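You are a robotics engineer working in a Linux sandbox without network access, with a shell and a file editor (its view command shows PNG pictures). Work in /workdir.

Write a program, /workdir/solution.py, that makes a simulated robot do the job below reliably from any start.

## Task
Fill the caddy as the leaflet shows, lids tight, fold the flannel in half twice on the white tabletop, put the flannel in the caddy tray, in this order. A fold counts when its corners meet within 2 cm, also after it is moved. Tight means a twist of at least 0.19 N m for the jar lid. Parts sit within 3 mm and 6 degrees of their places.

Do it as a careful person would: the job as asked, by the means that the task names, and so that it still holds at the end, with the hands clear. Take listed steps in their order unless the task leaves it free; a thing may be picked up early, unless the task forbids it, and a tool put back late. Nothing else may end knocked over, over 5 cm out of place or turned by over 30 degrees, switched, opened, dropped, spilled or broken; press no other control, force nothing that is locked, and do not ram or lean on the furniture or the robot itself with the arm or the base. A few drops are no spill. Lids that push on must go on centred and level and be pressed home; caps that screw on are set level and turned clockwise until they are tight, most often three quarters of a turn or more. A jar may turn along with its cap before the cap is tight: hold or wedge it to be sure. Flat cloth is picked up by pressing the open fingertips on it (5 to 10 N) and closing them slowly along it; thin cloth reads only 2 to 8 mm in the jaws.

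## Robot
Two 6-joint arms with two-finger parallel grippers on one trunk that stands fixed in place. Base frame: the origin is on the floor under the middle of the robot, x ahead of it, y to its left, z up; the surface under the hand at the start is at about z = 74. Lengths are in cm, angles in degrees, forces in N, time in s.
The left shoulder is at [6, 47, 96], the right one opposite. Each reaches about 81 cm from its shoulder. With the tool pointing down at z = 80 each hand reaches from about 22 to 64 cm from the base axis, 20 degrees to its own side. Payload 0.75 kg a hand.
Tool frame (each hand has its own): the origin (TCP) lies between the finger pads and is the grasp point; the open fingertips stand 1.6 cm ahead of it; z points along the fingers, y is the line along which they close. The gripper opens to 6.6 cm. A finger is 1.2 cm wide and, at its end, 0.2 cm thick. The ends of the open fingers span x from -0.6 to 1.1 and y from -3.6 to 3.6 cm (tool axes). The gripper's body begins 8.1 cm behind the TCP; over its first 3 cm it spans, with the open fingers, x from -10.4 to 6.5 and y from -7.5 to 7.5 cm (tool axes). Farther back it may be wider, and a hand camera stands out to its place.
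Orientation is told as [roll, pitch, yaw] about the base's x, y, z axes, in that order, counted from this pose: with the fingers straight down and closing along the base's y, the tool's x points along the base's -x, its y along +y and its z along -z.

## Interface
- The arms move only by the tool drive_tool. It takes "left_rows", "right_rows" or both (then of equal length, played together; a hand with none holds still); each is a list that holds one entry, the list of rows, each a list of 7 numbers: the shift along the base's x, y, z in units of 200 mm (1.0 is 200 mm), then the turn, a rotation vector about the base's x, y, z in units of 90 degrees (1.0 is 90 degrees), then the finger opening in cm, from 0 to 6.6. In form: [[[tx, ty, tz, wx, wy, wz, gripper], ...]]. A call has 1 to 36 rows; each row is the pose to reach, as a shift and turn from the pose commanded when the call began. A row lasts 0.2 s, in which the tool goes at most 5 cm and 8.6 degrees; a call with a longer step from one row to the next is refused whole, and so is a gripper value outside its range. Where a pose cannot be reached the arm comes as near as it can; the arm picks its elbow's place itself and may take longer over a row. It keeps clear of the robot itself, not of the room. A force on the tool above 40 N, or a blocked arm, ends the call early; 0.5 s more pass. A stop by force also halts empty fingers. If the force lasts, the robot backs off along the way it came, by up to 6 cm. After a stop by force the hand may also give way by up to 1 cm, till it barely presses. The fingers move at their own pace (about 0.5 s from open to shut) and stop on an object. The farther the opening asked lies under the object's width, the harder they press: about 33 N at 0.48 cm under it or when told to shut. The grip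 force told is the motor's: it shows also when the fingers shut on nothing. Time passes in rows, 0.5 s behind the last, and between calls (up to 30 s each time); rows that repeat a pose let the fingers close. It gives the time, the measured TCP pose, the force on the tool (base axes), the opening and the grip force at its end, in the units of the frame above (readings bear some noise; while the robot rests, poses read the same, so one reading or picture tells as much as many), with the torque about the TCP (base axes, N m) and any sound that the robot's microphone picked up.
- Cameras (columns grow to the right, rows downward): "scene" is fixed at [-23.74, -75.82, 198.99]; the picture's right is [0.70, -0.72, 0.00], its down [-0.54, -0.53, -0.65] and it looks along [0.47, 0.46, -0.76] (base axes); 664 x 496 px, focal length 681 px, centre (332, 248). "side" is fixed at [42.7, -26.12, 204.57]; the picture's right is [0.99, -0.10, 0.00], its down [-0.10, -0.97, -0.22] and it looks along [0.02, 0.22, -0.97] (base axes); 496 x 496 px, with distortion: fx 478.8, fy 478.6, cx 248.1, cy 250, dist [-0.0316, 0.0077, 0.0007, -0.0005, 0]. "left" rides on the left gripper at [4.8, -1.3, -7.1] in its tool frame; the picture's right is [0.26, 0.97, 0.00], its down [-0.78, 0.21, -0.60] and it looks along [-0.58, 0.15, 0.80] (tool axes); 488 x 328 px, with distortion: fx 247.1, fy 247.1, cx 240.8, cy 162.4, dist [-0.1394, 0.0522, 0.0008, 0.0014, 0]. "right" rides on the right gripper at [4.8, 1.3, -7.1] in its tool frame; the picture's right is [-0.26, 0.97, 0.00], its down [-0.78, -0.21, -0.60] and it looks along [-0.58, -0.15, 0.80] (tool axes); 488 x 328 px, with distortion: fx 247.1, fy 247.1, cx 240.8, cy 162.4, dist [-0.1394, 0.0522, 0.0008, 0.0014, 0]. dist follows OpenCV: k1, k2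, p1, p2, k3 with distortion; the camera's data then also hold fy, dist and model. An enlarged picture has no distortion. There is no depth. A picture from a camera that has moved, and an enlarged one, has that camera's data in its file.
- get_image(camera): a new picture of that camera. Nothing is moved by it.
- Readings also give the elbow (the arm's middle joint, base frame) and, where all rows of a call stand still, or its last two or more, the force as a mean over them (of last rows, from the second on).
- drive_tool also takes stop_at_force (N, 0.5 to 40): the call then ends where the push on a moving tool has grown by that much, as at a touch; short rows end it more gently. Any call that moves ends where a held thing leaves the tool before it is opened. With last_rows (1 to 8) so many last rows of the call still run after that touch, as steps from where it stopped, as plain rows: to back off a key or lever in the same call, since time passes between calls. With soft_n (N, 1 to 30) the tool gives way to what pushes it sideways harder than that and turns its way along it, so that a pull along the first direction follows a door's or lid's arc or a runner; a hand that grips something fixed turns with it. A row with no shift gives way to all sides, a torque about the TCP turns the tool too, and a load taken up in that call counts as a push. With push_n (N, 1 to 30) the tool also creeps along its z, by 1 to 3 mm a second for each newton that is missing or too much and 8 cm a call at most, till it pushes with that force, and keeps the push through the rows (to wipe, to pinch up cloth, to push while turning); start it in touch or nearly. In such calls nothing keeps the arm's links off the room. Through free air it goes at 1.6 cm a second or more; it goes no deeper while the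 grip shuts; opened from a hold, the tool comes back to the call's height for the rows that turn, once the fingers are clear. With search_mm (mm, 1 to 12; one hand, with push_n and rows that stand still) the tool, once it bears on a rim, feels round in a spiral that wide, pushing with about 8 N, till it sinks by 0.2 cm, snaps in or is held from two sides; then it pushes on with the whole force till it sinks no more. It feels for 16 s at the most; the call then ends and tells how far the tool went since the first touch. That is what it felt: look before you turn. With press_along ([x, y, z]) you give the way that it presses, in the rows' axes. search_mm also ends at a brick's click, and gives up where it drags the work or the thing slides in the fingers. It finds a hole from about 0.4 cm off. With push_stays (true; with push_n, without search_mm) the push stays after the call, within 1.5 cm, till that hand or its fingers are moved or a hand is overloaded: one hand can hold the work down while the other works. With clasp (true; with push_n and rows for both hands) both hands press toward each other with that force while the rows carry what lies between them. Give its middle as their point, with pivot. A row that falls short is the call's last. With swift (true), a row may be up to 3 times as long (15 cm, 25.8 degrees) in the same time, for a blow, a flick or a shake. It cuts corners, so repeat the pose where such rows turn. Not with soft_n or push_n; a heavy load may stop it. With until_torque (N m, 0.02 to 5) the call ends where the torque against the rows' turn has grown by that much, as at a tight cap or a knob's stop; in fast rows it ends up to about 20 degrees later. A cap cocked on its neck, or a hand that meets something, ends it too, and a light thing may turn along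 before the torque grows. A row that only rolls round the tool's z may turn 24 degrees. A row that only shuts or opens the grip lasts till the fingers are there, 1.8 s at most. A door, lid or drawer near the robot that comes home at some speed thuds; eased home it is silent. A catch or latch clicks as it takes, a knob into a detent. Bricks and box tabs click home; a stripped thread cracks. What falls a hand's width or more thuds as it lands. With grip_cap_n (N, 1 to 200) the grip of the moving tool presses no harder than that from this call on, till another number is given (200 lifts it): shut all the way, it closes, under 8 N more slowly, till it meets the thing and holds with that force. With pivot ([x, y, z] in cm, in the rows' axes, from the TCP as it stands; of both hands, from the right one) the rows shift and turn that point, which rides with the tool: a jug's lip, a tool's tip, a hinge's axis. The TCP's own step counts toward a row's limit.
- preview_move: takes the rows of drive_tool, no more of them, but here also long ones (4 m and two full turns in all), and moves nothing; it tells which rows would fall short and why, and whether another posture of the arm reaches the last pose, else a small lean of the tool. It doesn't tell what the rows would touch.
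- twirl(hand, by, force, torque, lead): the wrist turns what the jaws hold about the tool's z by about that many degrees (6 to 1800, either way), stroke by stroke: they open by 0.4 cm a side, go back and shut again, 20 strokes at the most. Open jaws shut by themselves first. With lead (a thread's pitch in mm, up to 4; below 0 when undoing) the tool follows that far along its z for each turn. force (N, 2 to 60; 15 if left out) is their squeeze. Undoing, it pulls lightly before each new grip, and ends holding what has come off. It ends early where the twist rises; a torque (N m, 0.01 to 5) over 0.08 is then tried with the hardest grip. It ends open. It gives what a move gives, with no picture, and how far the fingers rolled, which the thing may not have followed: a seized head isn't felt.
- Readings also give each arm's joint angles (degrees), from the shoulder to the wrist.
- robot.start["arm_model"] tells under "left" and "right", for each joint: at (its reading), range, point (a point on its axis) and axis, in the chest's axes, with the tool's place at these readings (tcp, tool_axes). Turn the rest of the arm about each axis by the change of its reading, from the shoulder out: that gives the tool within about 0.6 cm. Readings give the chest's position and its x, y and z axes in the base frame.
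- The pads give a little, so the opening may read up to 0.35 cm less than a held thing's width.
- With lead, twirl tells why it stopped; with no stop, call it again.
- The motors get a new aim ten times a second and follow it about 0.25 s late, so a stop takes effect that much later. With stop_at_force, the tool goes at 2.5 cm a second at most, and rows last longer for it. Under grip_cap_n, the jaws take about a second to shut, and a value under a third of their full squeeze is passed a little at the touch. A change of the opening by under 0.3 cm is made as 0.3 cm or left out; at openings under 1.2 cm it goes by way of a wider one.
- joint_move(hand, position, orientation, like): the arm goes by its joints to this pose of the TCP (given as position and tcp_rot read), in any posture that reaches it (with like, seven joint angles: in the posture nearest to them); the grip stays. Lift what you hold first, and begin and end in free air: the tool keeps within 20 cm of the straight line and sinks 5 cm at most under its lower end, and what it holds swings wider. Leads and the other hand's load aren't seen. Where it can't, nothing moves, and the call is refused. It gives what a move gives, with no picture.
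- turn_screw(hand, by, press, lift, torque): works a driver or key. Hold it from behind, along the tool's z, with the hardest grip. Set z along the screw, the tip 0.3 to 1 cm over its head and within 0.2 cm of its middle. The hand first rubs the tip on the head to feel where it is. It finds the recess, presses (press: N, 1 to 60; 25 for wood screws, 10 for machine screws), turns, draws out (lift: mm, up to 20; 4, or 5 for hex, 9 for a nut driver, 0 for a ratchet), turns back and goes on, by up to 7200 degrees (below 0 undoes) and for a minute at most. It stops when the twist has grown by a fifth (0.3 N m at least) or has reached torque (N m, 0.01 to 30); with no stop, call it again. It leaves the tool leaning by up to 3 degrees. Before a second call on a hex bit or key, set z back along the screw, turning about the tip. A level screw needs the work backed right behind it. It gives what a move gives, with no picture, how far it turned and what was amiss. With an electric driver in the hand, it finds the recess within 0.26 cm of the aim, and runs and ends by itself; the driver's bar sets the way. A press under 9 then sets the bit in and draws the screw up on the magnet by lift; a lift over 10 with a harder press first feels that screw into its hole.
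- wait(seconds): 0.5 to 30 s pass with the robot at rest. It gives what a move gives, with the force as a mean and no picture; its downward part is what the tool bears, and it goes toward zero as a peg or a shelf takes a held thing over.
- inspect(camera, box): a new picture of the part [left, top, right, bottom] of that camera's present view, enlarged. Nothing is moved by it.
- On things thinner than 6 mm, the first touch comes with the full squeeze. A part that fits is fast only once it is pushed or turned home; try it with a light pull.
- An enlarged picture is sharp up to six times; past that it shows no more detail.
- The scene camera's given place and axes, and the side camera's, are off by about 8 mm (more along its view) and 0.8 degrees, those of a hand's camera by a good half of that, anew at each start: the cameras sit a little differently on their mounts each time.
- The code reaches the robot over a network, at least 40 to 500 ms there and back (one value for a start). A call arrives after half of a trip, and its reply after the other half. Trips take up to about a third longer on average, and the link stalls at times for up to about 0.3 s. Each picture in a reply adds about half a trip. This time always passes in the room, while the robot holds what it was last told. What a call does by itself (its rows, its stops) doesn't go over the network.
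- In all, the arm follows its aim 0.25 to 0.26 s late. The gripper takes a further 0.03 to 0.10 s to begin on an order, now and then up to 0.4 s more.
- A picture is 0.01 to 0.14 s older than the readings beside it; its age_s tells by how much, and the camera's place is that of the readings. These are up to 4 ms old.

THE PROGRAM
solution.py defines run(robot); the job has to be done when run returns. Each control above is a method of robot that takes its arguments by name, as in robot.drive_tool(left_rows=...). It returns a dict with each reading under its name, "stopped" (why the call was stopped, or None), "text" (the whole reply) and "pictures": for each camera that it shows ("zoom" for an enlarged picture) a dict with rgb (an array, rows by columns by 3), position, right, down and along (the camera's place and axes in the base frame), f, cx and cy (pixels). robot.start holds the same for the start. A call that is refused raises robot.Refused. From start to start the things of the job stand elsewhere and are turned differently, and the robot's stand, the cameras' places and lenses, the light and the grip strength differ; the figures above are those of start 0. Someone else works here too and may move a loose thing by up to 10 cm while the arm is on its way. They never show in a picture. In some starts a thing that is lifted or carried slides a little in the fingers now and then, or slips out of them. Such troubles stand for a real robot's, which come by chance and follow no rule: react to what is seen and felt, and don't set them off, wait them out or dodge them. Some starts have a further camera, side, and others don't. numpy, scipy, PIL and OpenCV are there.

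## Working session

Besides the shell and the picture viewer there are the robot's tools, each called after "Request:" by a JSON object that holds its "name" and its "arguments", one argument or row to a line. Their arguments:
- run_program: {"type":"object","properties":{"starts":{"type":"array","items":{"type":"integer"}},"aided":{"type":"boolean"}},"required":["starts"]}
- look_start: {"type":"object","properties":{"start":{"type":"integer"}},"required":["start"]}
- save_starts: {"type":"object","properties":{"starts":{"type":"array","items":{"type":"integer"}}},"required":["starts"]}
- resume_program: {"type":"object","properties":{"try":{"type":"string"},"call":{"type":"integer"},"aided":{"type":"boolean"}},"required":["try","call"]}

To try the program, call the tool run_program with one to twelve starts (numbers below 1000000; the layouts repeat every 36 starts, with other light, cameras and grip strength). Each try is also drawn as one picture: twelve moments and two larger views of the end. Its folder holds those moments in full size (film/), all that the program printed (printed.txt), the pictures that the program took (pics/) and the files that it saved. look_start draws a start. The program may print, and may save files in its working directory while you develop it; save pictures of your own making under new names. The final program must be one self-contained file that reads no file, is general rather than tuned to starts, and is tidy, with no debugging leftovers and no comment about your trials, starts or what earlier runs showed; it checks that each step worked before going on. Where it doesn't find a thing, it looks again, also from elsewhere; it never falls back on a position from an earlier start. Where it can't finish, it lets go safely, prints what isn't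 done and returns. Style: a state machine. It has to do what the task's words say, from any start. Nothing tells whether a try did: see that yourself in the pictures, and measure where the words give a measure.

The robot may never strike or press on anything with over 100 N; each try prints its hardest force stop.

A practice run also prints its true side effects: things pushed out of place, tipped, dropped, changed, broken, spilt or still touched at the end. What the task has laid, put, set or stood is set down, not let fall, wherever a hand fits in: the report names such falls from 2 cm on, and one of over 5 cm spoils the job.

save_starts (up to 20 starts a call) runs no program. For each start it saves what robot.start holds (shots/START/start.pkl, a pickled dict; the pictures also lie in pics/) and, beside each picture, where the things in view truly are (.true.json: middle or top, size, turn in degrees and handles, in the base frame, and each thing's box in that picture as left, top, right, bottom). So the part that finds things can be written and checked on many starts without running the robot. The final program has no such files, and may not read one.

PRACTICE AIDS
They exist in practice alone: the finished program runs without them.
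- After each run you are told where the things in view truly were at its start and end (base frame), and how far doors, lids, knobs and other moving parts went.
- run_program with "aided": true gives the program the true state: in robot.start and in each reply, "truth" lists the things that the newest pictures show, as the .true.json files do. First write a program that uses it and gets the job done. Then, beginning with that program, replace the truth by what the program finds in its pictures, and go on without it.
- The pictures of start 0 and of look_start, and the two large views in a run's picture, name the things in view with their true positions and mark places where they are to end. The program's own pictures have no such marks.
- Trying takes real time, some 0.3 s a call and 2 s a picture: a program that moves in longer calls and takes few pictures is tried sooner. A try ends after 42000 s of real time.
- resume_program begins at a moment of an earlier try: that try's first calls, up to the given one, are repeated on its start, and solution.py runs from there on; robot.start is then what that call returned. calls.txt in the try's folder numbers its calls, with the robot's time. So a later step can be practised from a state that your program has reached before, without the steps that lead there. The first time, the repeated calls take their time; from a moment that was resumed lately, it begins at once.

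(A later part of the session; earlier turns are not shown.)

```bash
cd /workdir && sed -n 1,60p solution.py && echo ... && tail -130 solution.py
```

```text
"""Fill the care caddy, fold the flannel twice and lay it in the caddy's tray."""

import copy
import itertools
import math
from collections import namedtuple

import cv2
import numpy as np
from scipy.optimize import least_squares
from scipy.spatial.transform import Rotation

TABLE_Z = 74.0


class Trouble(Exception):
    """A step did not work."""


# ---------------------------------------------------------------- geometry

UP = np.array([0.0, 0.0, 1.0])
HAND_DOWN = np.diag([-1.0, 1.0, -1.0])


def frame(rotation=None, origin=(0.0, 0.0, 0.0)):
    pose = np.eye(4)
    pose[:3, 3] = origin
    if rotation is not None:
        pose[:3, :3] = rotation
    return pose


def turn(vector):
    """Rotation matrix of a rotation vector in radians."""
    return cv2.Rodrigues(np.asarray(vector, float))[0]


def turn_of(rotation):
    return Rotation.from_matrix(rotation).as_rotvec()


def rot_x(angle):
    c, s = math.cos(angle), math.sin(angle)
    return np.array([[1, 0, 0], [0, c, -s], [0, s, c]])


def rot_y(angle):
    c, s = math.cos(angle), math.sin(angle)
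    return np.array([[c, 0, s], [0, 1, 0], [-s, 0, c]])


def rot_z(angle):
    c, s = math.cos(angle), math.sin(angle)
    return np.array([[c, -s, 0], [s, c, 0], [0, 0, 1]])


def nudge(step):
    """Pose made of a shift (cm) and a rotation vector (degrees)."""
    return frame(turn(np.radians(step[3:6])), step[:3])
...
            self.folder.strip_off(arm, foot, unit(foot - flannel))
        self.fitter.lift(arm, part)
        self.lifted.add(part)

    def hand_over(self):
        """The left hand stands the next part where the right one can take it."""
        arm, part = self.rig.left, self.to_do[0]
        self.scout.locate(arm, part)
        spot, plan = self.fitter.staging(part)
        self.pick(arm, part, plan)
        self.fitter.set_down(arm, part, self.fitter.hand_for(spot, plan))
        return self.seat

    def seat(self):
        arm, part = self.rig.right, self.to_do[0]
        self.scout.locate(arm, part)
        plan = self.fitter.plan(arm, part, self.bench.loose[part])
        if plan.score < -0.3:
            raise Trouble(f"the right hand cannot take the {part.name} to its seat")
        self.pick(arm, part, plan)
        self.fitter.insert(arm, part, plan)
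        return self.secure

    def secure(self):
        """Tighten the part if it is a lid or cap, and see that it sits right."""
        part = self.to_do[0]
        if part is LID:
            self.fitter.tighten_lid()
        elif part is CAP:
            self.fitter.press_cap()
        if not self.fitter.is_seated(part):
            raise Trouble(f"the {part.name} does not sit right")
        self.to_do.pop(0)
        self.troubles = 0
        return self.choose

    def view_flannel(self):
        """See how the flannel lies; that tells what is to be done with it next."""
        expected = self.flannel
        stowed = self.bench.in_tray(expected.middle)
        if stowed:
            self.scout.find_caddy(self.folder.look_past_cloth, 45)
        self.flannel = self.folder.find(expected, TABLE_Z + 0.1 + 0.15 * expected.folds + CADDY_FLOOR * stowed)
        if self.flannel.folds < expected.folds:
            raise Trouble("the flannel does not lie as it was laid")
        if not self.flannel.even:
            raise Trouble("the flannel's corners do not meet")
        if self.flannel.folds > self.folds:
            self.troubles = self.drags = 0
        self.folds = self.flannel.folds
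        if self.folds == 2 and self.bench.in_tray(self.flannel.middle):
            return self.finish if self.bench.in_tray(self.flannel.corners) else self.tuck_in
        return (self.fold_once, self.fold_twice, self.stow)[self.folds]

    def in_place(self, goal, drag):
        """Whether the flannel lies at the goal; if not, it is dragged there and has to be viewed again."""
        if goal is self.flannel or self.drags and self.flannel.lies_as(goal, 1.5 * self.drags, 4.0 * self.drags):
            return True
        if self.drags == self.DRAGS:
            raise Trouble("the flannel does not follow the fingers")
        self.drags += 1
        drag(self.flannel, goal)
        self.flannel = goal
        return False

    def fold_once(self):
        goal, slack = self.folder.sheet_place(), FLAT if self.smoothings or self.drags else WAVY
        if self.flannel.rucked(slack) and self.smoothings < self.SMOOTHINGS:
            self.smoothings += 1
            self.folder.smooth(self.flannel)
        elif self.in_place(self.folder.pinching_place(self.flannel, goal), self.folder.spread):
            self.flannel = self.folder.fold_sheet(self.flannel, goal)
        return self.view_flannel

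    def fold_twice(self):
        if self.in_place(self.folder.strip_place(), self.folder.turn_strip):
            self.flannel = self.folder.fold_strip(self.flannel)
        return self.view_flannel

    def stow(self):
        if self.in_place(self.folder.packet_place(self.flannel), self.folder.slide_packet):
            self.flannel = self.folder.stow(self.flannel)
        return self.view_flannel

    def tuck_in(self):
        self.drags += 1
        if self.drags > self.DRAGS:
            raise Trouble("the flannel does not follow the fingers")
        self.flannel = self.folder.tuck_in(self.flannel)
        return self.view_flannel

    def recover(self):
        """Empty the hands and lift them; what was being handled has to be looked for anew."""
        self.empty_hands()
        self.lift_hands()
        if self.to_do:
            slipped = self.bench.loose.pop(self.to_do[0], None) is None
            self.bench.astray = self.to_do[0] if slipped or self.troubles > 1 else self.bench.astray
        return self.choose

    def empty_hands(self):
        if self.to_do:
            self.fitter.put_back()
        else:
            self.folder.put_down()

    def lift_hands(self):
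        for arm in self.rig.arms:
            if arm.place[2] < Scout.TRAVEL_Z:
                self.rig.set_grip(arm, min(arm.width + 1.0, Arm.OPEN))
                self.rig.move(arm, shifted(arm.pose, (Scout.TRAVEL_Z - arm.place[2]) * UP), pace=1.5)
            if arm.grip < Arm.OPEN:
                self.rig.set_grip(arm, Arm.OPEN, 4)

    def give_up(self):
        for step in (self.empty_hands, self.lift_hands):
            try:
                step()
            except (Trouble, self.robot.Refused) as trouble:
                print(f"while letting go: {trouble}")
        steps = ["fold the flannel once", "fold it again", "put it in the tray"][self.folds:]
        print("not done: " + ", ".join([f"seat the {part.name}" for part in self.to_do] + steps))

    def finish(self):
        self.lift_hands()
        print("done")


def run(robot):
    Job(robot).run()
```

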